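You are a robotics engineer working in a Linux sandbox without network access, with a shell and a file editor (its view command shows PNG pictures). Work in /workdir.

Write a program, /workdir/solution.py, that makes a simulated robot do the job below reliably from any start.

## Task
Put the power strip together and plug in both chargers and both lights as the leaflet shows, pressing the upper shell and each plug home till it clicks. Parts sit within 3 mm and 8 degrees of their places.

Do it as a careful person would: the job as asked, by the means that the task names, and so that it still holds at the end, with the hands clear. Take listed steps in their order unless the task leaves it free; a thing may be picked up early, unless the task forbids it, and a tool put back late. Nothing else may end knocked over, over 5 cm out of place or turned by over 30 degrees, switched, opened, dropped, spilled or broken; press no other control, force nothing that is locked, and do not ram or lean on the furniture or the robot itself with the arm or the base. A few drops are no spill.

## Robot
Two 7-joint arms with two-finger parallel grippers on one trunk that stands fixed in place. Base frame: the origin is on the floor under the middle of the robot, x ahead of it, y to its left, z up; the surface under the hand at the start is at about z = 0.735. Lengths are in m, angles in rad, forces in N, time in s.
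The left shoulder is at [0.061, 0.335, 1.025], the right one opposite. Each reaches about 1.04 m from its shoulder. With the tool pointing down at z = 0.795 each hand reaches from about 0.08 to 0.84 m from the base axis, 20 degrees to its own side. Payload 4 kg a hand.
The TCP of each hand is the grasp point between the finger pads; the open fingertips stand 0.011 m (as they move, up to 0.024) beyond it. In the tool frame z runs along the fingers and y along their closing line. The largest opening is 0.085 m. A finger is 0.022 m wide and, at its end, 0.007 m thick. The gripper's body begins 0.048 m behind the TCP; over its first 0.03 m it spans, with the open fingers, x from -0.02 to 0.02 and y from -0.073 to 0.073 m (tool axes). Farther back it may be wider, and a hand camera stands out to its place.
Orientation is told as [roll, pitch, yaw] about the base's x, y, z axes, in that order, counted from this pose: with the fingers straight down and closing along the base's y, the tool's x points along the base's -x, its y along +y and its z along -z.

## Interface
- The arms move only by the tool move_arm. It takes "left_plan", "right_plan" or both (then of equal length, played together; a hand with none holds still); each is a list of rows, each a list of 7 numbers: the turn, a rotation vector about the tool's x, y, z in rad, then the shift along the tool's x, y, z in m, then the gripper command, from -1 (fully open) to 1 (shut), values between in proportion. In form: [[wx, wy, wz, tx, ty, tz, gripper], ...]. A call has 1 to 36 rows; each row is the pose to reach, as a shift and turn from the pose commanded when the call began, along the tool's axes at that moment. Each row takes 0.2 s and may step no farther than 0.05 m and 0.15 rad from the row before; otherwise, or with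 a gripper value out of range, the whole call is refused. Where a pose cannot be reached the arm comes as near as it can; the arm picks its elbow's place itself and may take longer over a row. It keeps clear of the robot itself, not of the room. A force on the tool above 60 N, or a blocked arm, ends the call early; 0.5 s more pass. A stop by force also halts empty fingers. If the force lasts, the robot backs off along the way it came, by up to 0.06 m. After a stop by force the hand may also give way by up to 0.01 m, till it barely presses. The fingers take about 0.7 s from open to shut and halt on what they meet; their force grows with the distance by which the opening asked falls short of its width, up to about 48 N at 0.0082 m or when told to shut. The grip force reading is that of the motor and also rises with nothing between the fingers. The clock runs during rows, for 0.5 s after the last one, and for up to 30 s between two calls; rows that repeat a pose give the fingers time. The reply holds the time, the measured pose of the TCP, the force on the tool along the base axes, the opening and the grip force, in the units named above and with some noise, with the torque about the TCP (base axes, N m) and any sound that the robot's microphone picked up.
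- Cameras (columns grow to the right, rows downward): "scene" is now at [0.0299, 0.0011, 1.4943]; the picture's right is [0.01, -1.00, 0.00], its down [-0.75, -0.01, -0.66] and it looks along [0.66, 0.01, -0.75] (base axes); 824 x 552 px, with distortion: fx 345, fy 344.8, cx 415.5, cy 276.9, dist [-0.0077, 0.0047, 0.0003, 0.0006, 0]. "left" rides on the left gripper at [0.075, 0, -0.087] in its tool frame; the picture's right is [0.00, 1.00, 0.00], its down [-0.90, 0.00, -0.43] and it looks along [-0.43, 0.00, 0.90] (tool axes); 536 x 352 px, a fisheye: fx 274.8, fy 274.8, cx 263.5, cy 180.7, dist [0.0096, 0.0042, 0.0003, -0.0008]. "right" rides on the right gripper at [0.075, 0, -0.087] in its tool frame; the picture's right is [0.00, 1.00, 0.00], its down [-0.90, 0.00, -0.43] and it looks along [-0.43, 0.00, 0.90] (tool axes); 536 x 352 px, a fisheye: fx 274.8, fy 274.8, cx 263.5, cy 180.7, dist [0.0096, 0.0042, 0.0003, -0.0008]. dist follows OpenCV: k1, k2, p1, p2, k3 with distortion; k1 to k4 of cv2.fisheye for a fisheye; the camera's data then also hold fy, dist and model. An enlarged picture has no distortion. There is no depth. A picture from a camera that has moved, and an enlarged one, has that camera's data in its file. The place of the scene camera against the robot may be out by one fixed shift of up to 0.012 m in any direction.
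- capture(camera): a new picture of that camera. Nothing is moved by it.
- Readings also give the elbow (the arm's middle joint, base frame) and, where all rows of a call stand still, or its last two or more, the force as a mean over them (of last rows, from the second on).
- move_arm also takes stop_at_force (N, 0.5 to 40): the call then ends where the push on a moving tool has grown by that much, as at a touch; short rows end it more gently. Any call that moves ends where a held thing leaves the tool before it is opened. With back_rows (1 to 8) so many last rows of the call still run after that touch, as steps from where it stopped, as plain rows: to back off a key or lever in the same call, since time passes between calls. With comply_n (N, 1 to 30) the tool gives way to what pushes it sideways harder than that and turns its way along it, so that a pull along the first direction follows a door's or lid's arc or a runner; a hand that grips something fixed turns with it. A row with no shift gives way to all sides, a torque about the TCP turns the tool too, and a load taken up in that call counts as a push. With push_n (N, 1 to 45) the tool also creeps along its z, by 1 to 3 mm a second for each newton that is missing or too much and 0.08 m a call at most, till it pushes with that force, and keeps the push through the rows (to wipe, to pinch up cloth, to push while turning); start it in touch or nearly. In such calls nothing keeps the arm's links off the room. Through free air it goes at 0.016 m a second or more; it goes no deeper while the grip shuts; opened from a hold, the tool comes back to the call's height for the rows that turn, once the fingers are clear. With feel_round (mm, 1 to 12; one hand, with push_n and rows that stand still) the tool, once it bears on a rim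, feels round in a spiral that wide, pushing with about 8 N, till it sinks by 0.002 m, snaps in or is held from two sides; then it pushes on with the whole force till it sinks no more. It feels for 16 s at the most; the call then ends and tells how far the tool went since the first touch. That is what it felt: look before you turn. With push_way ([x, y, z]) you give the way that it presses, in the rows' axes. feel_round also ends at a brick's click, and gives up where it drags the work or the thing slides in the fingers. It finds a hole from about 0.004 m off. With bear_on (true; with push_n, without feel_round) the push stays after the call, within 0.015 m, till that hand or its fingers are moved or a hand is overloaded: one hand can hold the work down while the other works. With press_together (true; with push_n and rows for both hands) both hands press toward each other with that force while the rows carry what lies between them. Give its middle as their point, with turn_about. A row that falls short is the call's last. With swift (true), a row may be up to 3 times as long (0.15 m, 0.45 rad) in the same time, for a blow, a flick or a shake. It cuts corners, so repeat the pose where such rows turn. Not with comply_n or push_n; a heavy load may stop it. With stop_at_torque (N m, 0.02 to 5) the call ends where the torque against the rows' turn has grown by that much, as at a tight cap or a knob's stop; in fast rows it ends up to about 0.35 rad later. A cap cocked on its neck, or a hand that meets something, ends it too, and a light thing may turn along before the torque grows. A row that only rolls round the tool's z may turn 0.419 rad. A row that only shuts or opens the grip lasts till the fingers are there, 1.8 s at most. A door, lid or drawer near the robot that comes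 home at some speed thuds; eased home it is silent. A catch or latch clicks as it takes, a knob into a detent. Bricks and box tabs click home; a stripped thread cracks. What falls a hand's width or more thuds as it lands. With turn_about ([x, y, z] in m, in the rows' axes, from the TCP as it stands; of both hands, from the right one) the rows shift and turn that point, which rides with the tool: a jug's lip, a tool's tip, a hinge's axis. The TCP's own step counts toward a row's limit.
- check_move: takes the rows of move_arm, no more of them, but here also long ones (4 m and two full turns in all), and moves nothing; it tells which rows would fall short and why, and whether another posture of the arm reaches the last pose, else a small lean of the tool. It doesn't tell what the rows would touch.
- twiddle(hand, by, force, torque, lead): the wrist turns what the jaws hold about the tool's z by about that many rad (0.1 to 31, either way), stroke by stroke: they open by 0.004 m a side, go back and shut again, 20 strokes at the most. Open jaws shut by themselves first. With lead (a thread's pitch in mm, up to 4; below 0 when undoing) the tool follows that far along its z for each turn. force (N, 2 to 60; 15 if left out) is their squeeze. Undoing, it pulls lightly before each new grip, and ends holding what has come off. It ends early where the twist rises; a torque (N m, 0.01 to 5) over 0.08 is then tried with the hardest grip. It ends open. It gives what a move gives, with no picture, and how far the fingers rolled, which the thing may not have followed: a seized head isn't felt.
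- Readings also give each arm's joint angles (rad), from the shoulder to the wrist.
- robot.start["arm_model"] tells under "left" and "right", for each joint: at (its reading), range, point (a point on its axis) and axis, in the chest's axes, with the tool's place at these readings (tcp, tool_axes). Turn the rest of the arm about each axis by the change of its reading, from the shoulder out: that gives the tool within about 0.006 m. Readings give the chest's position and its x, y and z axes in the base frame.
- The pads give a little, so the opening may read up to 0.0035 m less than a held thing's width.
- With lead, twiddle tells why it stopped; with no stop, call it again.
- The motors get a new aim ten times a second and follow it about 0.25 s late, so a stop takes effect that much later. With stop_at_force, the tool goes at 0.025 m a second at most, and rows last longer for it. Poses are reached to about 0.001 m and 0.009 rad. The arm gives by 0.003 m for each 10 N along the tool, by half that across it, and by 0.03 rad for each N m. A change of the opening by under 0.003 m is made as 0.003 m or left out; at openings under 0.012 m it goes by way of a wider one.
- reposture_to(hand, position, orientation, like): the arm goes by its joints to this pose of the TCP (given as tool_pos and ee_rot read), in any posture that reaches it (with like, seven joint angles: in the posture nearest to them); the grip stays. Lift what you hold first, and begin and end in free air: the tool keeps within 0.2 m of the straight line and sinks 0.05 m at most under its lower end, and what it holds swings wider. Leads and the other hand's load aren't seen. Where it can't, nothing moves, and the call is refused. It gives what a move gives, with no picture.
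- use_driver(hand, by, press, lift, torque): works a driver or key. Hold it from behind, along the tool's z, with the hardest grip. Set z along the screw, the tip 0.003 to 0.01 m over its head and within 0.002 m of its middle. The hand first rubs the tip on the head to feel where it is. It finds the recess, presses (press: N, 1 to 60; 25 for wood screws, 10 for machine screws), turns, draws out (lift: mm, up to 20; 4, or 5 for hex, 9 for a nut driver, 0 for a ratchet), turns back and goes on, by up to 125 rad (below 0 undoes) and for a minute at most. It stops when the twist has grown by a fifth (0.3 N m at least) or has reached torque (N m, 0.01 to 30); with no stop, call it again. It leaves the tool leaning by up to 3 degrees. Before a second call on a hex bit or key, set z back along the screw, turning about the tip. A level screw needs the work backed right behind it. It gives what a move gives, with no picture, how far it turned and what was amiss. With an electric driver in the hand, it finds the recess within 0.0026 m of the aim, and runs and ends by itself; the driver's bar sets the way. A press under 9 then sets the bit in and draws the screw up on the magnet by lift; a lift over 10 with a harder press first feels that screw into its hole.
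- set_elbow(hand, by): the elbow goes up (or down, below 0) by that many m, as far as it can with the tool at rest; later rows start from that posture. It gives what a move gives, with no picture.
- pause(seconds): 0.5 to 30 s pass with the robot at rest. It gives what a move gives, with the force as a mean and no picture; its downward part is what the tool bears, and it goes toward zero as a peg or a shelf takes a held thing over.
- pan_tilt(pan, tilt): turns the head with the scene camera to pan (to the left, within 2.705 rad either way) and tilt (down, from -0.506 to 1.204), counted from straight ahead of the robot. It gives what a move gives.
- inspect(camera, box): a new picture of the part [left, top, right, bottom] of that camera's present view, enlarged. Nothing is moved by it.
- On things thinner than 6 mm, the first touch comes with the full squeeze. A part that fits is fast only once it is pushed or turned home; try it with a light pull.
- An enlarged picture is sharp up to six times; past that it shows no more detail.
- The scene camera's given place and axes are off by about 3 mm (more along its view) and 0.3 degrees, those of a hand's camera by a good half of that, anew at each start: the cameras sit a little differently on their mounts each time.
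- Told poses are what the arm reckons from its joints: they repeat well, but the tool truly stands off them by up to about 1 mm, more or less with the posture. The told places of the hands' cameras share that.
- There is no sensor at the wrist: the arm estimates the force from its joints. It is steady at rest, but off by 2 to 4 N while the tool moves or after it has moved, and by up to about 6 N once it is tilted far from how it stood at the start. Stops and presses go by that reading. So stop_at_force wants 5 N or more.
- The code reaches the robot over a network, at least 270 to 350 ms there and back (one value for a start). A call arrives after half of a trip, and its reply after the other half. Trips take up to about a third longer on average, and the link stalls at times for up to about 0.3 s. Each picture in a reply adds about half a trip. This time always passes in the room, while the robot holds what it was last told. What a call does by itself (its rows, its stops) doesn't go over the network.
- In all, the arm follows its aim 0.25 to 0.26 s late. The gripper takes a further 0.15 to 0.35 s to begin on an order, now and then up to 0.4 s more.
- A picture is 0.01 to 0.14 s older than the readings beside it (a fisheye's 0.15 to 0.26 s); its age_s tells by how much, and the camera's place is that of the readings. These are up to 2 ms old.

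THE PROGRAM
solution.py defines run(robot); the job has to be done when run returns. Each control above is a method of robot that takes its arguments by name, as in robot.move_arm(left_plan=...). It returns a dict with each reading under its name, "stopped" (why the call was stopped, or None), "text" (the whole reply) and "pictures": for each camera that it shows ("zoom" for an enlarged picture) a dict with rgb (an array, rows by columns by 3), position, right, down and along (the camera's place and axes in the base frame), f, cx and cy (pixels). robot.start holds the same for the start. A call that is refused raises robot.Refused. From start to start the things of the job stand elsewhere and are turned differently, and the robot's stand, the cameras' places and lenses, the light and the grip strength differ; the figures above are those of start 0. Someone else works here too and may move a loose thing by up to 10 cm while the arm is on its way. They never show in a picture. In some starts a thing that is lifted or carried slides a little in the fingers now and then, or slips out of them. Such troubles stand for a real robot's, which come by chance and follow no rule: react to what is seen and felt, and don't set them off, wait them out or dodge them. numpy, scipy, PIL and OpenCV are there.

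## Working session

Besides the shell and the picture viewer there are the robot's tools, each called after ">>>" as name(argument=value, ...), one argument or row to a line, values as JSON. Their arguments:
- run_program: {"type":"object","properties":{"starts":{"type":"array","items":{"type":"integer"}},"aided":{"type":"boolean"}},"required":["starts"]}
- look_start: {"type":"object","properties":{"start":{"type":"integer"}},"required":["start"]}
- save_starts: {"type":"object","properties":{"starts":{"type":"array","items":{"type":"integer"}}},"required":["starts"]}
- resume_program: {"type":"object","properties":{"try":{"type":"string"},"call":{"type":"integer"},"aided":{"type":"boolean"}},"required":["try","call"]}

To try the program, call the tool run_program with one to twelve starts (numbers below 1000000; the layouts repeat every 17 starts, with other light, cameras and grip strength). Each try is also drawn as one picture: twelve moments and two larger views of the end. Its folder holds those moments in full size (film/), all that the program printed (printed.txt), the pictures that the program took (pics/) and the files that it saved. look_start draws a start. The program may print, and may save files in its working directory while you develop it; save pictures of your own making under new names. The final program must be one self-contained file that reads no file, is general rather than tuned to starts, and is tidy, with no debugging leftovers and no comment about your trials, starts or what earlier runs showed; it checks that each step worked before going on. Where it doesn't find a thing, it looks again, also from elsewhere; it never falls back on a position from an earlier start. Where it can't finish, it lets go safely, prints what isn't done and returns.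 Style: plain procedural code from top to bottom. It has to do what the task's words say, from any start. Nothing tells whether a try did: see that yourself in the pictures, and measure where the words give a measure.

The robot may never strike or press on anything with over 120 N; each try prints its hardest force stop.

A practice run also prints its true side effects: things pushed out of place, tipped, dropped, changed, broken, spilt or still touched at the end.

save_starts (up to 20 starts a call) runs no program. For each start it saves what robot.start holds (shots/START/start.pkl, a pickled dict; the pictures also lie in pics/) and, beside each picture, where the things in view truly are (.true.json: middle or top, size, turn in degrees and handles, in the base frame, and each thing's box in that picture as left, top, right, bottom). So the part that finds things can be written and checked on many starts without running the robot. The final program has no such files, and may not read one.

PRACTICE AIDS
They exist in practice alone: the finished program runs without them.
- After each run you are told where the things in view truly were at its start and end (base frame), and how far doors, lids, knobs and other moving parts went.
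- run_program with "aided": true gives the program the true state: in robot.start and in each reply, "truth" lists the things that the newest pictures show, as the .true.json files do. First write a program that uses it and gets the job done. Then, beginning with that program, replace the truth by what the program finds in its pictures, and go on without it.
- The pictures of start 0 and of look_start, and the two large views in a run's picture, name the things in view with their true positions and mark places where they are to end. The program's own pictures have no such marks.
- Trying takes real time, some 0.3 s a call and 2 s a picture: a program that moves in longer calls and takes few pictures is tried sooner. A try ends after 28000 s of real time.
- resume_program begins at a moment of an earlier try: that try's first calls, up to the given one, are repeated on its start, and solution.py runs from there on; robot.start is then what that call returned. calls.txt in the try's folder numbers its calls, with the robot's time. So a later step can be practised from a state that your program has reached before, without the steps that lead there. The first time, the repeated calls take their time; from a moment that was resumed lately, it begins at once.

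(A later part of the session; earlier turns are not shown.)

```bash
cd /workdir && cat src/h_look.py
```

```text
# ---------------------------------------------------------------------------
# Looking: with the head camera over the whole table, with the hand cameras from close by.
# ---------------------------------------------------------------------------

LEAST_MERIT = 0.35
LEAST_WEIGHT = 5.0
SEARCH_ORDER = {"upper shell": 1, "contact bar": 2, "socket insert": 3}
CLOSED_STRIP = shape(
    [block(270, 54, (SHELL_FLOOR, STRIP_TOP - 0.1), "grey")] + JIG["solids"][:10],
    [(rectangle(x, 0, STRIP_TOP - 0.1, length, width), "grey") for x, length, width in WINDOWS]
    + [(circle(x, y, STRIP_TOP - 0.2, 2.7), "grey") for x in SOCKETS for y in (-9.5, 9.5)]
    + [(rectangle(108, 0, STRIP_TOP - 0.2, 5, 12.8), "teal")], even=False)


def tint(world, camera, views):
    cast = np.mean([colour_cast(view) for view in views], 0)
    world[camera]["cast"] = world[camera]["cast"] * cast
    for view in views:
        view["image"] /= np.float32(cast)


def scene_views(world):
    """Two overlapping enlarged pictures of the board and the table around it, with the arms out of the way."""
    for hand in HANDS:
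        park(world, hand)
    return [enlarge(world, "scene", apply(world["strip"], [(x, y, 0) for x in span for y in (-120, 300)]))
            for span in ((-430, 100), (-40, 520))]


def calibrate(world, hand):
    """Finds the error of a hand camera's mount, and the strip's exact place, from three sides of the jig."""
    views, side = [], SIDE[hand]
    for yaw, x in ((0.25, -100), (QUARTER, -130), (np.pi, -80)):
        travel(world, hand, tool_pose(apply(world["strip"], (side * x, 0, 92)), side * yaw), FULL_OPENING)
        views.append(enlarge(world, hand, apply(world["strip"], rectangle(-105 * side, 0, 3, 90, 90))))
    tint(world, hand, views)
    world["strip"] = find_jig(world["strip"], views[0])
    error, world["strip"], score = correct_camera(world, views, (2, 2, 2, 0.3, 0.3, 0.3, 8, 8, 1),
                                                  (8, 4, 2, 2, 1, 1, 0.7, 0.7))
    if score < 0.3:
        raise Trouble(f"the {hand} hand's camera doesn't find the jig")
    world[hand]["mount_error"] = world[hand]["mount_error"] @ error


def get_bearings(world):
    """Finds the board, the leaflet and the parts, and the errors of the three cameras."""
    for hand in HANDS:
        unwind(world, hand)
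    whole = enlarge(world, "scene", [(x, y, TABLE_HEIGHT) for x in (450, 950) for y in (-600, 600)])
    tint(world, "scene", [whole])
    world["strip"] = seen = find_board(whole)[0]
    world["leaflet"] = seen @ LEAFLET_PLACE
    views = scene_views(world)
    for hand in HANDS:
        calibrate(world, hand)
    for view in views:
        view["pose"] = world["strip"] @ inv(seen) @ view["pose"]
    correct_camera(world, views, (3, 3, 5, 0.3, 0.3, 0.3, 1e-3, 1e-3, 1e-3), (10, 5, 2, 1))
    world["scene"]["mount_error"] = inv(views[0]["told"]) @ views[0]["pose"]
    whole["pose"] = whole["told"] @ world["scene"]["mount_error"]
    place = world["strip"] @ LEAFLET_PLACE
    found, score, _ = fit_pose(LEAFLET, place, [whole], (15, 10, 1, 2, 0.5, 3), reaches=(30, 10, 4, 2))
    world["leaflet"] = found if score > 0.15 else place
    survey(world, views)
    for kind, axis in (("contact bar", -EY), ("socket insert", EX)):
        things = [thing for thing in world["things"] if thing["kind"] == kind and thing["pose"] is not None]
        finds = [{key: thing[key] for key in ("pose", "last", "flat")} for thing in things]
        finds.sort(key=lambda find: (inv(world["strip"]) @ find["pose"])[:3, 3] @ axis)
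        for thing, find in zip(things, finds):
            thing.update(find)
    world["ready"] = True


def clips_up(pose, view):
    """A contact bar's pose, turned over if it stands on its head or shows its copper clips along the other edge."""
    def worth(pose):
        pixels = project(view, apply(inv(view["pose"]) @ pose, CLIPS))
        redness = chroma(cv2.remap(view["image"], np.float32([pixels]), None, cv2.INTER_LINEAR))[..., 0]
        return redness.mean() + pose[2, 2] ** 5

    return max(pose, pose @ frame((0, 0, 14), np.pi * EX), key=worth)


def note_pose(world, thing, pose, views):
    """Takes a fitted pose as a thing's own: laid flat where the pictures allow it, and not turned end for end."""
    body, others = body_of(thing), scenery(world, thing)
    middle = apply(pose, body["middle"])
    up = pose[:3, np.abs(pose[2, :3]).argmax()]
    thing.update(flat=False, views=[])
    if abs(up[2]) > np.cos(0.25):
        flat = moved(pose, turn=np.cross(up, EZ) / up[2] * abs(up[2]) ** 0.667, about=middle)
        gap = min(apply(flat, body["skin"])[:, 2].min(), flat[2, 3]) - support_height(world, middle)
        ray = middle - views[0]["pose"][:3, 3]
        in_holder = thing["kind"] == "stick lamp" and flat[2, 2] > 0.9
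        lying = -12 < gap < 7 and not in_holder and not over_strip(world, middle)
        flat = moved(flat, -gap * lying * ray / min(ray[2], -30))
        flat, score, _ = fit_pose(body, flat, views, (2, 2, 0.3 if lying else 3, 0.1, 0.1, 5), others, (2.5, 1, 0.8))
        in_rack = thing["kind"] == "contact bar" and lying and not thing["fallen"]
        if in_rack or score > 0.85 * fit_pose(body, pose, views, (1, 1, 1, 2, 2, 2), others, (0.8,))[1]:
            pose, thing["flat"] = flat, not over_strip(world, middle)
    if thing["kind"] == "contact bar":
        pose = clips_up(pose, views[0])
    before = thing.get("last", world["strip"])
    if body["even"] and pose[:3, 0] @ before[:3, 0] + pose[:3, 1] @ before[:3, 1] < 0:
        pose = pose @ frame(turn=(0, 0, np.pi))
    thing["pose"] = thing["last"] = pose


def in_sight(world, thing):
    """Whether a thing isn't covered by parts that went in after it."""
    if not thing["done"] or "clicks" in KINDS[thing["kind"]]:
        return True
    return not is_done(world, "socket insert" if thing["kind"] == "contact bar" else "upper shell")


def survey(world, views):
    """Checks things against pictures of the whole board, and looks for those that aren't where they were.

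    A part that was put in counts as undone only if it is plainly seen elsewhere.
    """
    doubtful = []
    for thing in world["things"]:
        if thing["pose"] is None or in_sight(world, thing) and max(
                judge(thing, thing["pose"], [view], scenery(world, thing), (1, 1, 1, 2, 2, 2), (2, 1))[1]
                for view in views) < 0.45:
            doubtful.append(thing)
    for thing in doubtful:
        thing["pose"] = thing["pose"] if thing["done"] else None
    for thing in sorted(doubtful, key=lambda thing: (thing["done"], SEARCH_ORDER.get(thing["kind"], 0))):
        finds = [(*search_view(world, thing, view, apply(world["strip"], (0, 90, 15)), 560), view) for view in views]
        pose, merit, weight, view = max(finds, key=lambda find: find[2])
        if thing["done"] and merit > 0.6 and weight > 4 * LEAST_WEIGHT:
            thing["done"] = alike(body_of(thing), pose, thing["pose"], 10, np.inf if body_of(thing)["even"] else 0.3)
        if not thing["done"] and merit > LEAST_MERIT and weight > LEAST_WEIGHT:
            note_pose(world, thing, pose, [view])


def share_shown(thing, pose, view):
    """How much of a thing at a pose lies in a hand's picture, and how much of it the hand leaves in sight."""
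    points = apply(pose, surface_points(body_of(thing)["solids"], [8] * 9))
    inside = in_picture(view, project(view, apply(inv(view["pose"]), points)))
    return inside.mean(), (inside & ~hidden_by(*view["hand"][0], view["pose"][:3, 3], points)).mean()


def is_twin(world, thing, pose):
    """Whether what was found for a thing is another, known one of the same kind."""
    body = body_of(thing)
    return any(other is body and alike(body, pose, place, 0.8 * np.ptp(body["skin"], axis=0).min(), np.inf)
               for other, place in scenery(world, thing))


def agreed(thing, pose, weight, view, others):
    """The pose that suits a thing's earlier pictures and a new one, and the pictures that bear it out.

    The pose from the new picture stands if the thing plainly lies flat, or if none suits them all since it has moved.
    """
    views = [view] + thing["views"][:2]
    if thing["views"] and (thing["fallen"] or not thing["flat"]):
        joint = max((judge_both_ways(thing, start, views, others, (4, 4, 6, 20, 20, 20), (6, 3, 1.5, 1))
                     for start in (pose, thing["pose"])), key=lambda fit: fit[2])[0]
        joint, _, borne_out = judge(thing, joint, [view], others, (1, 1, 0.5, 1, 1, 1), (1.5, 0.8))
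        if borne_out > 0.65 * weight:
            return joint, views
    return pose, [view]


def refit(world, thing, view, radius):
    """Measures a thing in a close picture, where it was or near there. Returns whether it is seen."""
    body, others = body_of(thing), scenery(world, thing)
    pose, merit, weight = judge_both_ways(thing, thing["pose"], [view], others, (3, 3, 3, 8, 8, 8), (6, 2.5, 1, 0.8))
    if merit < 0.6 or thing["fallen"] or not thing["flat"] or not alike(body, pose, thing["pose"], 5, 0.2):
        rival = search_view(world, thing, view, centre_of(thing), radius)
        if rival[2] > 1.15 * max(weight, 0):
            pose, merit, weight = rival
    seen = merit > LEAST_MERIT and weight > LEAST_WEIGHT and not is_twin(world, thing, pose) and (
        alike(body, pose, thing["pose"], 15, 0.5)
        or alike(body, pose, thing["pose"], radius, np.inf) and share_shown(thing, pose, view)[0] > 0.95)
    if seen:
        pose, views = agreed(thing, pose, weight, view, others)
        note_pose(world, thing, pose, views)
        thing.update(views=views, missed=[])
    return seen


def neighbours(world, thing, gap):
    """The other loose things within a gap of a thing, the nearest first."""
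    others = [other for other in left_to_do(world) if other is not thing and other["pose"] is not None]
    skin = apply(thing["pose"], body_of(thing)["skin"])
    gaps = [distance_to(body_of(other), other["pose"], skin).min() for other in others]
    return [others[index] for index in np.argsort(gaps) if gaps[index] < gap]


def look_closely(world, hand, thing):
    """Measures a thing, and the loose things beside it, with a hand's camera."""
    beside = neighbours(world, thing, 22)
    points = [apply(each["pose"], body_of(each)["skin"]) for each in [thing] + beside]
    unsure = thing["fallen"] and not thing["views"]
    view = enlarge(world, hand, np.vstack(points), 45 if unsure else 10 if beside else 22)
    if not refit(world, thing, view, 60 if unsure else 40):
        thing["missed"].append(centre_of(thing))
        thing.update(pose=None, fallen=thing["fallen"] or len(thing["missed"]) > 1)
        raise Trouble(f"the {thing['kind']} isn't where it was")
    for other in beside:
        if share_shown(other, other["pose"], view)[1] > 0.7:
            refit(world, other, view, 15)


def look_from_above(world, point, distance, thing=None):
    """Brings the camera of the hand that can do it most easily over a point. Returns that hand.

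    If a thing is given, the camera sees it from another side than in its newest picture.
    """
    options = []
    for hand, yaw, lean in itertools.product(HANDS, np.arange(0.3, 3.4, 0.5), (0, 0.35, 0.7)):
        outward = unit((point - world[hand]["shoulder"]) * (1, 1, 0))
        pose = tool_pose((0, 0, 0), SIDE[hand] * yaw, lean * np.cross(outward, EZ))
        camera = pose @ world[hand]["mount"]
        pose[:3, 3] = point - apply(camera, (0, 0, distance))
        cost = strain(world, hand, pose[:3, :3], pose[None, :3, 3])[0] + 2 * camera[2, 2]
        if thing:
            earlier = unit(point - thing["views"][0]["pose"][:3, 3])
            cost -= 10 * min(0.55, abs(np.cross(earlier, camera[:3, 2]) @ thing["pose"][:3, 0]))
        options.append((cost + off_by(pose, world[hand]["pose"])[0] / 1000, hand, pose))
    cost, hand, pose = min(options, key=lambda option: option[0])
    if np.isinf(cost):
        raise Trouble("neither hand reaches a place to look from")
    travel(world, hand, pose, FULL_OPENING)
    return hand


def make_sure_of(world, thing):
    """Looks at a thing from above, unless it has been measured or plainly lies flat; after a fall, from two sides."""
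    if not thing["views"] and (thing["fallen"] or not thing["flat"] or times_missed(thing, thing["pose"])):
        distance = max(190, 1.1 * np.ptp(body_of(thing)["skin"][:, 0]))
        look_closely(world, look_from_above(world, centre_of(thing), distance), thing)
        if thing["fallen"]:
            look_closely(world, look_from_above(world, centre_of(thing), distance, thing), thing)


def find_again(world, thing):
    """Looks for a thing with the head camera and then, place by place, with the hand cameras."""
    survey(world, scene_views(world))
    places = [apply(world["strip"], (x, y, 15)) for x in (-300, -100, 100, 300) for y in (-20, 170)]
    last = thing.get("last", world["strip"])[:3, 3]
    for place in sorted(places, key=lambda place: np.linalg.norm(place - last)):
        if thing["pose"] is not None:
            return
        hand = look_from_above(world, place, 280)
        view = enlarge(world, hand, place + 140 * SIGNS * (1, 1, 0))
        pose, merit, weight = search_view(world, thing, view, place, 200)
        if merit > LEAST_MERIT and weight > LEAST_WEIGHT:
            note_pose(world, thing, pose, [view])
    if thing["pose"] is None:
        raise Trouble(f"the {thing['kind']} is nowhere to be seen")


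def arm_error(world, hand):
    """The move from the strip's place to where a hand sees it; it makes up for errors of the arm and its camera."""
    strip, closed = world["strip"], is_done(world, "upper shell")
    view = enlarge(world, hand, apply(strip, [(x, y, 0) for x in (-220, 220) for y in (-60, 170)]))
    others = [(body, pose) for body, pose in scenery(world)[2:]
              if not closed or apply(inv(strip), pose[:3, 3])[2] > STRIP_TOP - 3]
    pose, score, support = fit_pose(CLOSED_STRIP if closed else JIG, strip, [view], (1.5, 1.5, 0.5, 0.6, 0.6, 0.6),
                                    others, (4.5, 2, 1, 0.7, 0.7), about=view["pose"][:3, 3])
    return pose @ inv(strip) if score > 0.15 and support > 8 else np.eye(4)


def look_at_load(world, hand):
    """Measures how the held thing sits in the fingers; it may have slid or turned between the pads."""
    arm, thing = world[hand], world[hand]["load"]
    held, body = arm["pose"] @ inv(arm["grasp"]), body_of(thing)
    view = enlarge(world, hand, apply(held, body["skin"]), 18)
    across = unit(arm["pose"][:3, 1] * (1, 1, 0))
    axes = axes_frame(arm["pose"][:3, 3], np.cross(across, EZ), across, EZ)
    slides = KINDS[thing["kind"]].get("slides", (6, 0.5, 6, 1, 20, 1))
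    firm = np.minimum(slides, (2, 1, 1.5, 1, 3, 1))
    pose, score, support = fit_pose(body, held, [view], firm, (), (4, 1.5, 0.8, 0.6), axes)
    slid = fit_pose(body, held, [view], slides, (), (12, 5, 2, 1, 0.6), axes)
    if slid[2] > 1.15 * support + 2:
        pose, score, support = slid
    if score < 0.2:
        raise Trouble(f"the {thing['kind']} isn't seen in the fingers")
    thing["pose"], arm["grasp"] = pose, inv(pose) @ arm["pose"]


def seated(world, hand, thing, goal):
    """Whether a hand's picture shows a thing at its goal, the right way up."""
    body = body_of(thing)
    view = enlarge(world, hand, apply(goal, body["skin"]), 15)
    pose, merit, _ = judge_both_ways(thing, goal, [view], scenery(world, thing), (2, 2, 3, 5, 5, 5), (4, 1.5, 0.8))
    return merit > 0.45 and alike(body, pose, goal, 2.5, 0.07)


def crooked_bars(world, hand):
    """A hand's arm_error, and the contact bars that it sees lean or sit aside, each with how far it has slid along."""
    error, crooked = arm_error(world, hand), []
    view = enlarge(world, hand, apply(world["strip"], rectangle(50, 0, 12, 100, 56)))
    for bar in [thing for thing in world["things"] if thing["kind"] == "contact bar" and thing["done"]]:
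        goal, top = error @ goals_of(world, bar)[0], np.array([48, 0, 13.5])
        pose, score, _ = fit_pose(body_of(bar), goal, [view], (4, 0.7, 0.1, 10, 0.05, 0.2), scenery(world, bar),
                                  (6, 2.5, 1, 0.7), goal)
        along, across, _ = apply(inv(goal) @ pose, top) - top
        if score > 0.2 and (abs(along) > 2 or abs(across) > 1.45):
            crooked.append((bar, along))
    return error, crooked
```

```bash
cd /workdir && cat src/e_find.py
```

```text
# ---------------------------------------------------------------------------
# Finding things. A thing is a dict with its kind, its goal, its pose (None while unknown) and its last known pose,
# the close pictures that show it as it lies now, and whether it is done, lies flat, or has fallen and may lie any way.
# ---------------------------------------------------------------------------

RESTS = [frame(turn=turn) for turn in ((0, 0, 0), (0, QUARTER, 0), (QUARTER, 0, 0), (np.pi, 0, 0))]


def body_of(thing):
    return KINDS[thing["kind"]]["body"]


def centre_of(thing):
    return apply(thing["pose"], body_of(thing)["middle"])


def is_done(world, kind):
    return any(thing["done"] for thing in world["things"] if thing["kind"] == kind)


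def left_to_do(world):
    return [thing for thing in world["things"] if not thing["done"]]


def scenery(world, *without):
    """Shapes and poses of all that is known to stand on the table."""
    return [(JIG, world["strip"]), (LEAFLET, world["leaflet"])] + [
        (body_of(thing), thing["pose"]) for thing in world["things"]
        if thing["pose"] is not None and not any(thing is other for other in without)]


def nudged(pose, x, about):
    """A pose after a small shift and a turn in hundredths of a radian."""
    return moved(pose, x[:3], np.array(x[3:6]) / 100, about)


def covers_in(view, others):
    back = inv(view["pose"])
    return [(body, back @ pose, 0.5) for body, pose in others + view["hand"]]


def near_things(others, body, pose, reach=60):
    skin = apply(pose, body["skin"][::max(1, len(body["skin"]) // 60)])
    return [(other, place) for other, place in others if distance_to(other, place, skin).min() < reach]


def fit_pose(body, pose, views, spread, others=(), reaches=(4, 1.5, 0.8), axes=np.eye(4), about=None):
    """Lays a shape on its edges. spread holds the shifts and turns (0.01 rad) allowed, along the given axes."""
    others = near_things(others, body, pose)
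    local, pivot = inv(axes) @ pose, apply(inv(axes), apply(pose, body["middle"]) if about is None else about)
    x, score, support = fit_edges(body, views, lambda x, view: inv(view["pose"]) @ axes @ nudged(local, x, pivot),
                                  spread, lambda view: covers_in(view, others), reaches)
    return axes @ nudged(local, x, pivot), score, support


def paint(canvas, body, pose, view, corner=(0, 0), scale=1.0, value=None):
    """Draws a shape's solids from far to near, with their colours' numbers from 1 or with one value."""
    pose = inv(view["pose"]) @ pose
    solids = sorted(body["solids"], key=lambda solid: -np.linalg.norm(apply(pose, solid["middle"])))
    if value is None:
        patches = [(solid["skin"], COLOURS.index(solid["colour"]) + 1) for solid in solids if solid["colour"]]
        patches += [(line, 0) for line, _ in body["holes"] if inv(pose)[2, 3] > line[0, 2]]
    else:
        patches = [(solid["skin"], value) for solid in solids]
    for points, number in patches:
        seen = apply(pose, points)
        if seen[:, 2].max() > 20:
            pixels = np.clip(((project(view, seen) - corner + 0.5) * scale - 0.5) * 8, -3e5, 3e5)
            cv2.fillConvexPoly(canvas, cv2.convexHull(pixels.astype(np.int32)), number, shift=3)
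    return canvas


def colours_of(body):
    return {solid["colour"] for solid in body["solids"]} - {None, "steel"}


def evidence(view, body, others, scale):
    """For each colour of a shape, a reduced picture of how much each pixel speaks for it (-0.5 to 0.5).

    Pixels that show another known thing, in that thing's colours, speak against it; those of the hand don't count.
    """
    image = cv2.resize(view["image"], None, fx=scale, fy=scale, interpolation=cv2.INTER_AREA)
    likenesses = {colour: likeness(image, colour) for colour in COLOURS}
    covered, explained, unseen = (np.zeros(image.shape[:2], np.uint8) for _ in range(3))
    for other, pose in others:
        patch = paint(np.zeros_like(covered), other, pose, view, scale=scale, value=1)
        own = np.max([likenesses[colour] for colour in colours_of(other) | {"grey"}], 0)
        covered |= patch * (other is not JIG)
        explained |= patch * ((own > 0.1) | (other is LEAFLET))
    for other, pose in view["hand"]:
        paint(unseen, other, pose, view, scale=scale, value=1)
    layers = {}
    for colour in colours_of(body):
        layer = likenesses[colour] - 0.5
        layer = np.where(image.max(2) < GLARE, layer, np.maximum(layer, -0.05))
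        layers[COLOURS.index(colour) + 1] = np.select(
            [unseen > 0, explained | covered * (layer < 0) > 0], [0, np.minimum(layer, -0.1) / 2], layer).astype(np.float32)
    return layers


def colour_match(body, pose, view, others):
    """How well the visible pixels of a shape have its colours, from -1 to 1."""
    scale = 0.35
    image = cv2.resize(view["image"], None, fx=scale, fy=scale, interpolation=cv2.INTER_AREA)
    numbers = paint(np.zeros(image.shape[:2], np.uint8), body, pose, view, scale=scale)
    inside = in_picture(view, project(view, apply(inv(view["pose"]) @ pose, body["skin"])), -8).mean()
    whole = np.count_nonzero(numbers) * (1.0 if inside > 0.9 else 3.0)
    eye, middle = view["pose"][:3, 3], apply(pose, body["middle"])
    in_front = [(other, place) for other, place in others if other is not JIG
                and np.linalg.norm(place[:3, 3] - eye) < np.linalg.norm(pose[:3, 3] - eye)
                and apply(place, other["skin"])[:, 2].max() > middle[2]]
    for other, place in view["hand"] + in_front:
        paint(numbers, other, place, view, scale=scale, value=0)
    shown = (numbers > 0) & ((image.max(2) < GLARE) | (numbers == COLOURS.index("grey") + 1))
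    return (2 * likeness(image[shown], numbers[shown] - 1) - 1).sum() / max(shown.sum(), 0.4 * whole, 20)


def on_level(view, pixels, height):
    """Where the rays through pixels meet a level plane."""
    rays = np.c_[(np.atleast_2d(pixels) - view["centre"]) / view["f"], np.ones(len(np.atleast_2d(pixels)))]
    rays, eye = rays @ view["pose"][:3, :3].T, view["pose"][:3, 3]
    return eye + rays * (height - eye[2]) / np.minimum(rays[:, 2:], -1e-3)


def over_strip(world, point):
    return (np.abs(apply(inv(world["strip"]), point)[:2]) < (135, 27)).all()


def support_height(world, point):
    """The height of the table, the board or the strip as far as it is built, under a point."""
    if over_strip(world, point):
        return world["strip"][2, 3] + (STRIP_TOP if is_done(world, "upper shell") else 12.0)
    x, y, _ = apply(inv(world["strip"]), point)
    on_board = distance_to(BOARD, np.eye(4), (x, y, -1)) < 0
    return world["strip"][2, 3] - (0.0 if on_board else BOARD_THICKNESS)


def levels_under(world, view, pixel):
    """The heights of what a thing that shows at a pixel may lie on."""
    return {support_height(world, on_level(view, pixel, world["strip"][2, 3] + rise)[0]) for rise in (5, 20, 45)}


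def attitudes(body, tumbled):
    """The ways in which a shape may lie: on one of its sides or, after a fall, also aslant."""
    size = np.linalg.norm(body["skin"] - body["middle"], axis=1).max()
    rests = RESTS
    if tumbled:
        pitches = np.arange(-3, 4) * (np.pi / 7 if size < 50 else 5 / size)
        rolls = np.arange(7 if body["even"] else 12) * np.pi / 6
        rests = [frame(turn=pitch * EY) @ frame(turn=roll * EX) for pitch in pitches for roll in rolls]
    for rest in rests:
        rise = np.ptp(apply(rest, body["skin"])[:, 2]) / 2
        span = np.pi if body["even"] and abs(rest[2, 2]) > 0.999 else 2 * np.pi
        if rise < 42:
            for yaw in np.arange(0, span, span / np.ceil(span * size / (10 if tumbled else 6))):
                yield frame(rise * EZ, yaw * EZ) @ rest @ frame(-body["middle"])


def blobs(world, view, mask, scale, near, reach):
    """The middles and boxes of the largest patches in a reduced mask that lie on the table near a point."""
    spots = on_level(view, (np.c_[columns, rows] + 0.5) / scale - 0.5, near[2])
    on_table = distance_to(TABLE_TOP, world["strip"], spots) < 0
    mask[rows, columns] = on_table & (np.linalg.norm(spots - near, axis=1) < reach)
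    _, _, boxes, centres = cv2.connectedComponentsWithStats(mask)
    per_mm = scale * view["f"] / np.linalg.norm(near - view["pose"][:3, 3])
    least = max(0.15 * boxes[1:, 4].max(initial=0), 30 * per_mm ** 2)
    return [((centres[blob] + 0.5) / scale - 0.5, boxes[blob, :4])
            for blob in 1 + np.argsort(-boxes[1:, 4])[:5] if boxes[blob, 4] >= least]


def guesses(world, kind, view, others, near, radius, tumbled):
    """Likely resting poses of a kind of part in a picture, from its colours alone; the best first."""
    body = KINDS[kind]["body"]
    size = np.linalg.norm(body["skin"] - body["middle"], axis=1).max()
    per_mm = view["f"] / np.linalg.norm(near - view["pose"][:3, 3])
    scale = min(1.0, (0.9 if size < 100 else 0.5) / per_mm)
    layers = evidence(view, body, others, scale)
    if tumbled and np.ptp(body["skin"], axis=0).min() < 5:
        layers = {number: cv2.dilate(layer, np.ones((5, 5))) for number, layer in layers.items()}
    telling = np.max(list(layers.values()), 0) if tumbled else layers[COLOURS.index(KINDS[kind]["colour"]) + 1]
    mask = cv2.morphologyEx(np.uint8(telling > 0), cv2.MORPH_OPEN, np.ones((3, 3)))
    pad = int(2.6 * size * per_mm * scale)
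    layers = {number: np.pad(layer, pad, constant_values=-0.1) for number, layer in layers.items()}
    found, poses = [], list(attitudes(body, tumbled))
    spots = [(pixel, box, level) for pixel, box in blobs(world, view, mask, scale, near, radius + size)
             for level in levels_under(world, view, pixel)]
    for (pixel, box, level), pose in itertools.product(spots, poses):
        rise = apply(pose, body["middle"])[2]
        pose = moved(pose, on_level(view, pixel, level + rise)[0] - rise * EZ)
        pixels = project(view, apply(inv(view["pose"]) @ pose, body["skin"]))
        corner = pixels.min(0) - 2 / scale
        extent = np.minimum(np.ptp(pixels, axis=0) * scale + 5, pad).astype(int)
        stamp = paint(np.zeros(extent[::-1], np.uint8), body, pose, view, corner, scale)
        low, high = box[:2] + pad - extent * 3 // 4, box[:2] + box[2:] + pad + extent * 3 // 4 + 1
        window = np.s_[low[1]:high[1], low[0]:high[0]]
        votes = sum(cv2.matchTemplate(layer[window], (stamp == colour).astype(np.float32), cv2.TM_CCORR)
                    for colour, layer in layers.items())
        _, best, _, place = cv2.minMaxLoc(votes)
        shift = (place + low - pad) / scale - corner
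        found.append((best, moved(pose, np.diff(on_level(view, [pixel, pixel + shift], level + rise), axis=0)[0])))
    return [pose for best, pose in sorted(found, key=lambda item: -item[0]) if best > 0]


def alike(body, a, b, gap=10.0, twist=0.45):
    """Whether a shape looks nearly the same in two poses."""
    twists = [off_by(a @ frame(turn=(0, 0, yaw)), b)[1] for yaw in (0, np.pi * body["even"])]
    return np.linalg.norm(apply(a, body["middle"]) - apply(b, body["middle"])) < gap and min(twists) < twist


def judge(thing, pose, views, others, spread, reaches=(4, 1.5, 0.8)):
    """The fitted pose, its merit (about 1 if true, under 0.5 if false) and the weight of its evidence.

    Upright poses weigh more, unless the thing has fallen and is seen from close by.
    """
    pose, edges, support = fit_pose(body_of(thing), pose, views, spread, others, reaches)
    colours = max(0.0, 0.2 + 0.8 * np.mean([colour_match(body_of(thing), pose, view, others) for view in views]))
    upright = 0.03 if thing["fallen"] and views[0]["hand"] else 0.3
    return pose, np.sqrt(2.2 * edges * colours), support * colours * (1 + upright * pose[2, 2])


def judge_both_ways(thing, pose, views, others, spread, reaches):
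    """The better of a pose and the same turned head over heels, which may differ by no more than the pins."""
    middle = body_of(thing)["solids"][0]["middle"]
    first = judge(thing, pose, views, others, spread, reaches)
    second = judge(thing, first[0] @ frame(middle, (np.pi, 0, 0)) @ frame(-middle), views, others, spread, reaches)
    return second if second[2] > 1.1 * max(first[2], 0) else first


def times_missed(thing, pose):
    """How often a close look has failed to find a thing at about this place."""
    return sum(np.linalg.norm(apply(pose, body_of(thing)["middle"]) - place) < 20 for place in thing["missed"])


def search_view(world, thing, view, near, radius):
    """The best pose of a thing within a radius of a point, its merit and the weight of its evidence."""
    body, others = body_of(thing), scenery(world, thing)
    results = [(None, 0.0, 0.0)]
    for tumbled, most in ((False, 12), (True, 24)):
        tried = []
        for guess in guesses(world, thing["kind"], view, others, near, radius, tumbled):
            if times_missed(thing, guess) < 2 and not any(alike(body, guess, pose) for pose in tried):
                tried.append(guess)
                results.append(judge(thing, guess, [view], others, (4, 4, 4, 10, 10, 10), (5, 2, 1)))
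            if len(tried) == most:
                break
        best = max(results, key=lambda result: result[2])
        if best[0] is not None:
            results.append(judge_both_ways(thing, best[0], [view], others, (4, 4, 6, 10, 10, 10), (5, 2, 1)))
        if not thing["fallen"]:
            break
    return max(results, key=lambda result: result[2])


def board_pixels(view):
    mask = cv2.morphologyEx((likeness(view["image"], "blue") > 0.3).astype(np.uint8), cv2.MORPH_OPEN, np.ones((3, 3)))
    count, labels, boxes, _ = cv2.connectedComponentsWithStats(mask)
    if count < 2:
        raise Trouble("the blue work board isn't in view")
    return np.nonzero(labels == 1 + boxes[1:, 4].argmax())


def colour_cast(view):
    """A camera's tint, from how the board looks in it."""
    colour = np.median(view["image"][board_pixels(view)], 0)
    return colour / colour[1] / BOARD_COLOUR


def find_board(view):
    """The strip's frame from a picture of the whole table, and its edge score."""
    rows, columns = board_pixels(view)
    level = TABLE_HEIGHT + BOARD_THICKNESS
    centre, sides, angle = cv2.minAreaRect(on_level(view, np.c_[columns, rows], level)[:, :2].astype(np.float32))
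    yaw = np.radians(angle) + (QUARTER if sides[1] > sides[0] else 0)
    fits = [fit_pose(JIG, frame((*centre, level), (0, 0, yaw + turn)) @ frame(-BOARD["middle"] * (1, 1, 0)), [view],
                     (8, 8, 0.1, 0.1, 0.1, 2), reaches=(15, 6, 3, 2)) for turn in (0, np.pi)]
    return max(fits, key=lambda fit: fit[1])[:2]


def find_jig(strip, view):
    """The strip's frame in a close picture, within a few centimetres of where it was thought to be."""
    fits = [fit_pose(JIG, moved(strip, (x, y, 0)), [view], (6, 6, 1e-3, 1e-3, 1e-3, 1), reaches=(8, 3, 2))
            for x, y in itertools.product(range(-30, 31, 10), repeat=2)]
    return max(fits, key=lambda fit: fit[2])[0]


def correct_camera(world, views, spread, reaches):
    """Fits the error of a camera's mount, and the strip's place, to pictures of the jig."""
    strip, others = world["strip"], scenery(world)[2:]

    def mount(x):
        return frame(x[:3], x[3:6] / 100)

    def place(x):
        return moved(strip, (x[6], x[7], 0), (0, 0, x[8] / 100))

    x, score, _ = fit_edges(JIG, views, lambda x, view: inv(view["pose"] @ mount(x)) @ place(x), spread,
                            lambda view: covers_in(view, others), reaches)
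    for view in views:
        view["pose"] = view["pose"] @ mount(x)
    return mount(x), place(x), score
```

```bash
cd /workdir && cat src/b_models.py src/d_arm.py
```

```text
# ---------------------------------------------------------------------------
# The kit. In a part's own frame x runs along the strip, y across it and z up from its foot.
# The strip's frame lies on the board under the lower shell's middle, with x away from "MAINS IN".
# ---------------------------------------------------------------------------

TABLE_HEIGHT = 735.0
BOARD_THICKNESS = 9.0
SHELL_FLOOR = 4.0
STRIP_TOP = 33.6
SOCKETS = (-36.0, 12.0, 60.0)
WINDOWS = [(-104, 11.2, 15.2), (-77, 16.8, 31.1), *[(x, 35.2, 35.2) for x in SOCKETS], (108, 23.0, 31.2)]
CLIPS = [(x + step, 0, 11) for x in (-48, 0, 48) for step in (-2, 0, 2)]
PINS = [block(3.6, (y - 1.8, y + 1.8), (-15, 2), "steel", 1.79, True) for y in (-9.5, 9.5)]

JIG = shape(
    [block((i * 70.2, i * 109.8), (j * 27.7, j * 38.7), (3.89, 3.9), "wood") for i in (-1, 1) for j in (-1, 1)]
    + [block((i * 135.6, i * 146.6), 39.6, (3.89, 3.9), "wood") for i in (-1, 1)]
    + [block((x - 16, x + 16), (118, 162), (0, 16.8), "wood") for x in (200, 260, 320)]
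    + [block((123, 147), (124, 156), (0, 13.8), "wood")]
    + [block((x - 7.5, x + 7.5), (y + j * 2, y + j * 7), (0, 5))
       for x in (-70, 40) for y in (105, 165) for j in (-1, 1)]
    + [block(265, 49, (0, 12)), block(270, 54, (0, 3))])
TABLE_TOP = shape([block(1100, (-120, 260), (-100, 100))])
BOARD = shape([block(740, (-90, 210), (-BOARD_THICKNESS, 0))])
LEAFLET = shape([block(421, (0, 299), (-3, 0), "grey"), block(421, (10, 299), (-20, -3))])
LEAFLET_PLACE = frame((0, 241, -8), (np.pi / 3, 0, 0))


def charger(colour):
    return shape([block(24, 36, (0, 40), colour, 4.0), *PINS], [(rectangle(0, 0, 40, 5, 11.5), colour)])


def grip_face(axis, width, first, second, least_area=45, yaw=0.0, worth=0.0):
    """Two faces that the jaws can take: the axis between them and their spans along the other axes."""
    spans = [(-s / 2, s / 2) if np.isscalar(s) else s for s in (first, second)]
    spans.insert(axis % 3, (-width / 2, width / 2) if np.isscalar(width) else width)
    low, high = np.array(spans, float).T
    return dict(axis=axis, low=low, high=high, least_area=least_area, axes=frame(turn=(0, 0, yaw)), worth=worth)


def module_faces(length):
    return [grip_face(1, 40, length, (2, 25.5)), grip_face(0, length, 40, (2, 25.5))]


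def pin_face(height):
    """A plug's top and the tips of its pins; the pad has to cover both pins."""
    return grip_face(2, (-15, height), 7, 20, least_area=133, worth=-1.0)


CHARGER_FACES = [grip_face(1, 36, 17, (3.5, 36.5)), grip_face(0, 24, 29, (3.5, 36.5)), grip_face(2, (0, 40), 17, 29),
                 pin_face(40)]

# For each kind of part: its shape, the colour that gives it away, the faces to grip, the depth of its seat and
# whether it is reversible (may go in turned by half a turn). Where they apply: the height over its place below
# which it is pressed hard till it clicks, the drop from which it is let into its slot and its play there, how far
# it slides in the fingers, how far aside it is held while the seat is looked at, and the opening with which
# fingertips press on it.
KINDS = {
    "contact bar": dict(
        body=shape([block(147, 2.9, (0, 13.5), "brass")]), colour="brass", depth=10, drop=4.5, reversible=False,
        play=(6.5, 3.2, 0.3), slides=(6, 0.5, 0.5, 1, 0.5, 1), faces=[grip_face(1, 3, 147, (0, 13.5))]
        + [grip_face(2, (0, 13.5), span, 3, least_area=25) for span in ((-73, -48), (48, 73))]),
    "overload breaker": dict(
        body=shape([block(14, 40, (1.3, 25.5), "yellow"), block(10, 14, (25.5, 28), "grey"),
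                    block(5, 5, (28, 32.8), "yellow", 0.6, True)]),
        colour="yellow", depth=10, reversible=False, faces=module_faces(14)),
    "rocker module": dict(
        body=shape([block(22, 40, (1.3, 25.5), "grey"), block(16, 30, (25.5, 29.5)),
                    block(12, 24, (30, 30.01), "red"), block(10, 16, (30, 33.5))]),
        colour="red", depth=10, reversible=False, faces=module_faces(22)),
    "charging module": dict(
        body=shape([block(30, 40, (1.3, 25.5), "teal"), block(21, 29, (25.5, 29.6), "teal")],
                   [(rectangle(0, 0, 29.4, 5, 12.8), "teal")]),
        colour="teal", depth=10, reversible=False, faces=module_faces(30)),
    "socket insert": dict(
        body=shape([block(40, 40, (15.7, 25.5), "grey"), block(40, (14.4, 20), (1.3, 15.7), "grey"),
                    block(40, (-20, -14.4), (1.3, 15.7), "grey"), block(33.4, 33.4, (25.5, 29.6), "grey")],
                   [(circle(0, y, 29.4, 2.7), "grey") for y in (-9.5, 9.5)]),
        colour="grey", depth=14, reversible=True,
        faces=[grip_face(1, 40, 40, (2, 25.5)), grip_face(0, 40, 40, (15.7, 25.5)), grip_face(2, (0, 29.6), 33, 33)]),
    "upper shell": dict(
        body=shape([block(270, 54, (0, 29.5), "grey")],
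                   [(rectangle(x, 0, 29.5, length, width), "grey") for x, length, width in WINDOWS], even=False),
        colour="grey", depth=34, clicks=3.8, aside=-50, press_opening=39, reversible=False,
        faces=[grip_face(1, 54, 270, (0, 29.5))]),
    "green charger": dict(
        body=charger("green"), colour="green", depth=15, clicks=12.5, reversible=True, faces=CHARGER_FACES),
    "pink charger": dict(
        body=charger("pink"), colour="pink", depth=15, clicks=12.5, reversible=True, faces=CHARGER_FACES),
    "night light": dict(
        body=shape([block(30, 36, (0, 18), "grey", 4.0), block(28, 28, (10, 44), "orange", 8.0, True), *PINS]),
        colour="orange", depth=15, clicks=12.5, reversible=True,
        faces=[grip_face(1, 36, 23, (3.5, 14.5)), grip_face(0, 30, 29, (3.5, 14.5)), pin_face(44)]
        + [grip_face(0, 28, 7, (19, 36), 90, np.radians(yaw), -1.5) for yaw in (-70, -18, 18, 70)]),
    "stick lamp": dict(
        body=shape([block(12, 20, (0, 16), "purple", 2.0), block(10, 18, (13, 50), "grey", 3.0),
                    block(4.4, 12, (-11, 0))]),
        colour="purple", depth=11, clicks=9, reversible=False,
        faces=[grip_face(0, 10, 13, (24, 47.5)), grip_face(1, 18, 5, (24, 47.5)), grip_face(1, 20, 9, (1.5, 14.5))]),
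}

# The leaflet's steps, in order: each part and where its foot sits in the strip's frame.
STEPS = [("contact bar", (11.5, 9.5, SHELL_FLOOR)), ("contact bar", (11.5, -9.5, SHELL_FLOOR)),
         ("overload breaker", (-104, 0, SHELL_FLOOR)), ("rocker module", (-77, 0, SHELL_FLOOR)),
         ("charging module", (108, 0, SHELL_FLOOR)), *[("socket insert", (x, 0, SHELL_FLOOR)) for x in SOCKETS],
         ("upper shell", (0, 0, SHELL_FLOOR)),
         *[(kind, (x, 0, STRIP_TOP)) for kind, x in zip(("green charger", "pink charger", "night light"), SOCKETS)],
         ("stick lamp", (108, 0, STRIP_TOP))]


# ---------------------------------------------------------------------------
# The hand, in the tool's frame.
# ---------------------------------------------------------------------------

def fingertip(opening):
    """How far the fingertips stand beyond the tool's point."""
    return 57.15 * np.sqrt(1 - (opening / 114.3 - 0.087) ** 2) - 32.3


def finger_solids(opening, spread=0.0):
    """Pads and links, with the room that they sweep when each opens by so much more."""
    tip, inner = fingertip(opening), opening / 2
    return [block(width, (side * (inner + near), side * (inner + far + spread)), (tip - high, tip - low))
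            for width, near, far, low, high in ((22, 0, 7.2, 0, 38), (20, 5, 15, 17, 32), (28, 0, 24, 30, 44),
                                                (40, -2, 33, 40, 66)) for side in (-1, 1)]


HAND_BODY = [block(40, 146, (-100, -52)), block(90, 90, (-310, -78), None, 15.0, True),
             block((58, 106), 32, (-124, -78)), block((40, 88), 96, (-168, -122)), block((-64, -35), 56, (-130, -80))]


def surface_points(solids, spacings):
    clouds = []
    for solid, spacing in zip(solids, spacings):
        steps = [np.linspace(-1, 1, int(np.ceil(2 * half / spacing)) + 1) for half in solid["half"]]
        grid = np.stack(np.meshgrid(*steps), -1).reshape(-1, 3)
        grid = grid[np.abs(grid).max(1) > 0.999]
        if solid["round"]:
            grid[:, :2] /= np.maximum(np.linalg.norm(grid[:, :2], axis=1), 1)[:, None]
        clouds.append(solid["middle"] + grid * solid["half"])
    return np.vstack(clouds)


HAND_BODY_POINTS = surface_points(HAND_BODY, (20, 30, 16, 24, 16))


def hand_cover(opening):
    """What of the hand can hide things from its own camera."""
    tip, inner = fingertip(opening) - 4, opening / 2
    parts = ((21, inner + 1.2, inner + 7.5, tip - 36, tip), (20, inner + 5, inner + 15, tip - 30, tip - 14),
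             (26, inner + 1.5, inner + 22, tip - 42, tip - 27), (34, inner / 2 + 7, inner + 33, -52, tip - 42))
    return shape([block(width, (side * near, side * far), (low, high))
                  for width, near, far, low, high in parts for side in (-1, 1)] + [block(34, 146, (-100, -54))])

# ---------------------------------------------------------------------------
# Moving the arms and taking pictures.
# ---------------------------------------------------------------------------

HANDS = ("left", "right")
SIDE = {"left": 1, "right": -1}
OTHER = {"left": "right", "right": "left"}
FINGERS_DOWN = frame(turn=(0, np.pi, 0))
FULL_OPENING = 85.0
WRIST_LENGTH = 309.5
ARM_REACH = 731.0


class Trouble(Exception):
    """A step that didn't work as meant."""


def note_readings(world, reply):
    for hand in HANDS:
        arm = world[hand]
        if hand + "_tool_pos" in reply:
            turn = Rotation.from_euler("xyz", reply[hand + "_ee_rot"]).as_rotvec()
            arm["pose"] = frame(1000 * np.array(reply[hand + "_tool_pos"]), turn) @ FINGERS_DOWN
            arm["force"] = np.array(reply[hand + "_wrist_force"])
            arm["width"] = 1000 * reply[hand + "_grip_width"]
            arm["elbow"] = 1000 * np.array(reply[hand + "_elbow"])
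    world["clicks"] += len(re.findall("heard:.*(click|snap)", reply["text"]))


def tool_pose(position, yaw, lean=(0, 0, 0)):
    """Fingers down, turned by yaw about the vertical, then leant by a level rotation vector."""
    return frame(position, lean) @ frame(turn=(0, 0, yaw)) @ FINGERS_DOWN


def wrist_turn(world, hand, pose):
    """How far the wrist is wound from its stop (0 to a full turn), and the distance from shoulder to wrist."""
    forearm = apply(pose, (0, 0, -WRIST_LENGTH)) - world[hand]["shoulder"]
    local = pose[:3, :3].T @ forearm
    return (SIDE[hand] * np.arctan2(-local[1], -local[0]) + 0.5) % (2 * np.pi) - 0.5, np.linalg.norm(forearm)


def pose_numbers(world, hand, pose):
    """Position, yaw and lean of a tool pose, with the yaw counted the way the wrist can wind."""
    axis = np.cross(-EZ, pose[:3, 2])
    lean = unit(axis) * np.arctan2(np.linalg.norm(axis), -pose[2, 2])
    upright = frame(turn=-lean) @ pose
    yaw = np.arctan2(-upright[1, 0], -upright[0, 0])
    wound = SIDE[hand] * wrist_turn(world, hand, pose)[0]
    return np.r_[pose[:3, 3], wound + wrap(yaw - wound), lean]


def poses_between(world, hand, start, end, step):
    """Evenly spaced poses, at most a step apart; a radian of turn counts as 330 mm."""
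    a, b = pose_numbers(world, hand, start), pose_numbers(world, hand, end)
    turn = np.abs(b - a)[3] + np.linalg.norm((b - a)[4:])
    count = max(1, int(np.ceil(max(np.linalg.norm((b - a)[:3]), 330 * turn) / step)))
    return [tool_pose(n[:3], n[3], n[4:]) for n in np.linspace(a, b, count + 1)[1:]]


def rows_for(start, poses, opening):
    steps = [inv(start) @ pose for pose in poses]
    grip = float(np.clip(1 - 2 * opening / FULL_OPENING, -1, 1))
    return [[*map(float, turn_of(step)), *map(float, step[:3, 3] / 1000), grip] for step in steps]


def lose_load(arm):
    thing, arm["load"] = arm["load"], None
    thing.update(pose=None, last=arm["pose"] @ inv(arm["grasp"]), fallen=True)
    return thing


def follow(world, hand, poses, opening=None, touching=False, **options):
    """Takes the tool through the poses, one row each. Returns why it stopped, if it did.

    Rows count from the commanded pose, which the robot doesn't tell; it is tracked here as the aim.
    In free air the measured pose corrects the aim; while touching it doesn't, since the arm gives.
    """
    arm = world[hand]
    arm["opening"] = arm["opening"] if opening is None else opening
    for first in range(0, len(poses), 36):
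        part = poses[first:first + 36]
        reply = world["robot"].move_arm(**{hand + "_plan": rows_for(arm["aim"], part, arm["opening"])}, **options)
        note_readings(world, reply)
        gap, twist = off_by(arm["pose"], part[-1])
        if reply["stopped"] and not touching:
            arm["aim"] = arm["pose"]
        elif reply["stopped"]:
            way = unit(part[-1][:3, 3] - arm["aim"][:3, 3])
            arm["aim"] = moved(part[-1], way * (way @ (arm["pose"] - part[-1])[:3, 3]))
        elif touching:
            arm["aim"] = part[-1]
        else:
            share = 1.0 if gap > 2.5 or twist > 0.025 else 0.25
            miss = inv(part[-1]) @ arm["pose"]
            arm["aim"] = part[-1] @ frame(share * miss[:3, 3], share * turn_of(miss))
        if reply["stopped"] and "left the tool" in reply["stopped"] and arm["load"]:
            raise Trouble(f"the {lose_load(arm)['kind']} slipped out of the fingers")
        if reply["stopped"]:
            return reply["stopped"]
    return None


def move(world, hand, goal, step=46.0, opening=None, settle=0, **options):
    poses = poses_between(world, hand, world[hand]["aim"], goal, step)
    return follow(world, hand, poses + [goal] * settle, opening, **options)


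def off_by(pose, goal):
    return np.linalg.norm(pose[:3, 3] - goal[:3, 3]), np.linalg.norm(turn_of(inv(pose) @ goal))


def enlarge(world, camera, points, margin=0.0):
    """An enlarged picture of the part of a camera's view that holds the points."""
    lens = world[camera]["lens"]
    told = world[camera]["pose"] @ world[camera]["mount"]
    seen = apply(inv(told), points)
    seen = (seen[:, None] + margin * SIGNS[::2, [0, 1]] @ np.eye(3)[:2]).reshape(-1, 3)
    outward = np.hypot(seen[:, 0], seen[:, 1]) + 1e-9
    angle = np.arctan2(outward, seen[:, 2])
    radius = angle if lens["model"] == "fisheye" else np.tan(np.minimum(angle, 1.4))
    pixels = lens["f"] * seen[:, :2] * (radius / outward)[:, None] + (lens["cx"], lens["cy"])
    size = np.array(lens["size"])
    low = np.clip(pixels.min(0), 0, size - 40)
    high = np.clip(pixels.max(0), low + 40, size)
    reply = world["robot"].inspect(camera=camera, box=[int(n) for n in (*low, *high)])
    view = make_view(reply["pictures"]["zoom"], world[camera]["mount_error"], world[camera]["cast"])
    if camera in HANDS:
        view["hand"] = [(hand_cover(world[camera]["width"]), world[camera]["pose"])]
    return view


def new_world(robot):
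    start = robot.start
    things = [dict(kind=kind, goal=goal, pose=None, done=False, flat=False, fallen=False,
                   views=[], grips=[], missed=[], stagings=0, presses=0, tries=0) for kind, goal in STEPS]
    world = dict(robot=robot, clicks=0, strip=None, leaflet=None, ready=False, jolted=False, things=things)
    for camera in (*HANDS, "scene"):
        picture = start["pictures"][camera]
        lens = dict({key: picture[key] for key in ("model", "f", "cx", "cy")}, size=picture["rgb"].shape[1::-1])
        world[camera] = dict(lens=lens, pose=np.eye(4), mount_error=np.eye(4), cast=np.ones(3))
    note_readings(world, start)
    for camera in (*HANDS, "scene"):
        world[camera]["mount"] = inv(world[camera]["pose"]) @ told_pose(start["pictures"][camera])
    for hand in HANDS:
        shoulder = start["arm_model"][hand]["point"][1] @ np.array(start["chest axes"]) + start["chest position"]
        world[hand].update(shoulder=1000 * shoulder, opening=FULL_OPENING, aim=world[hand]["pose"], load=None)
    return world
```

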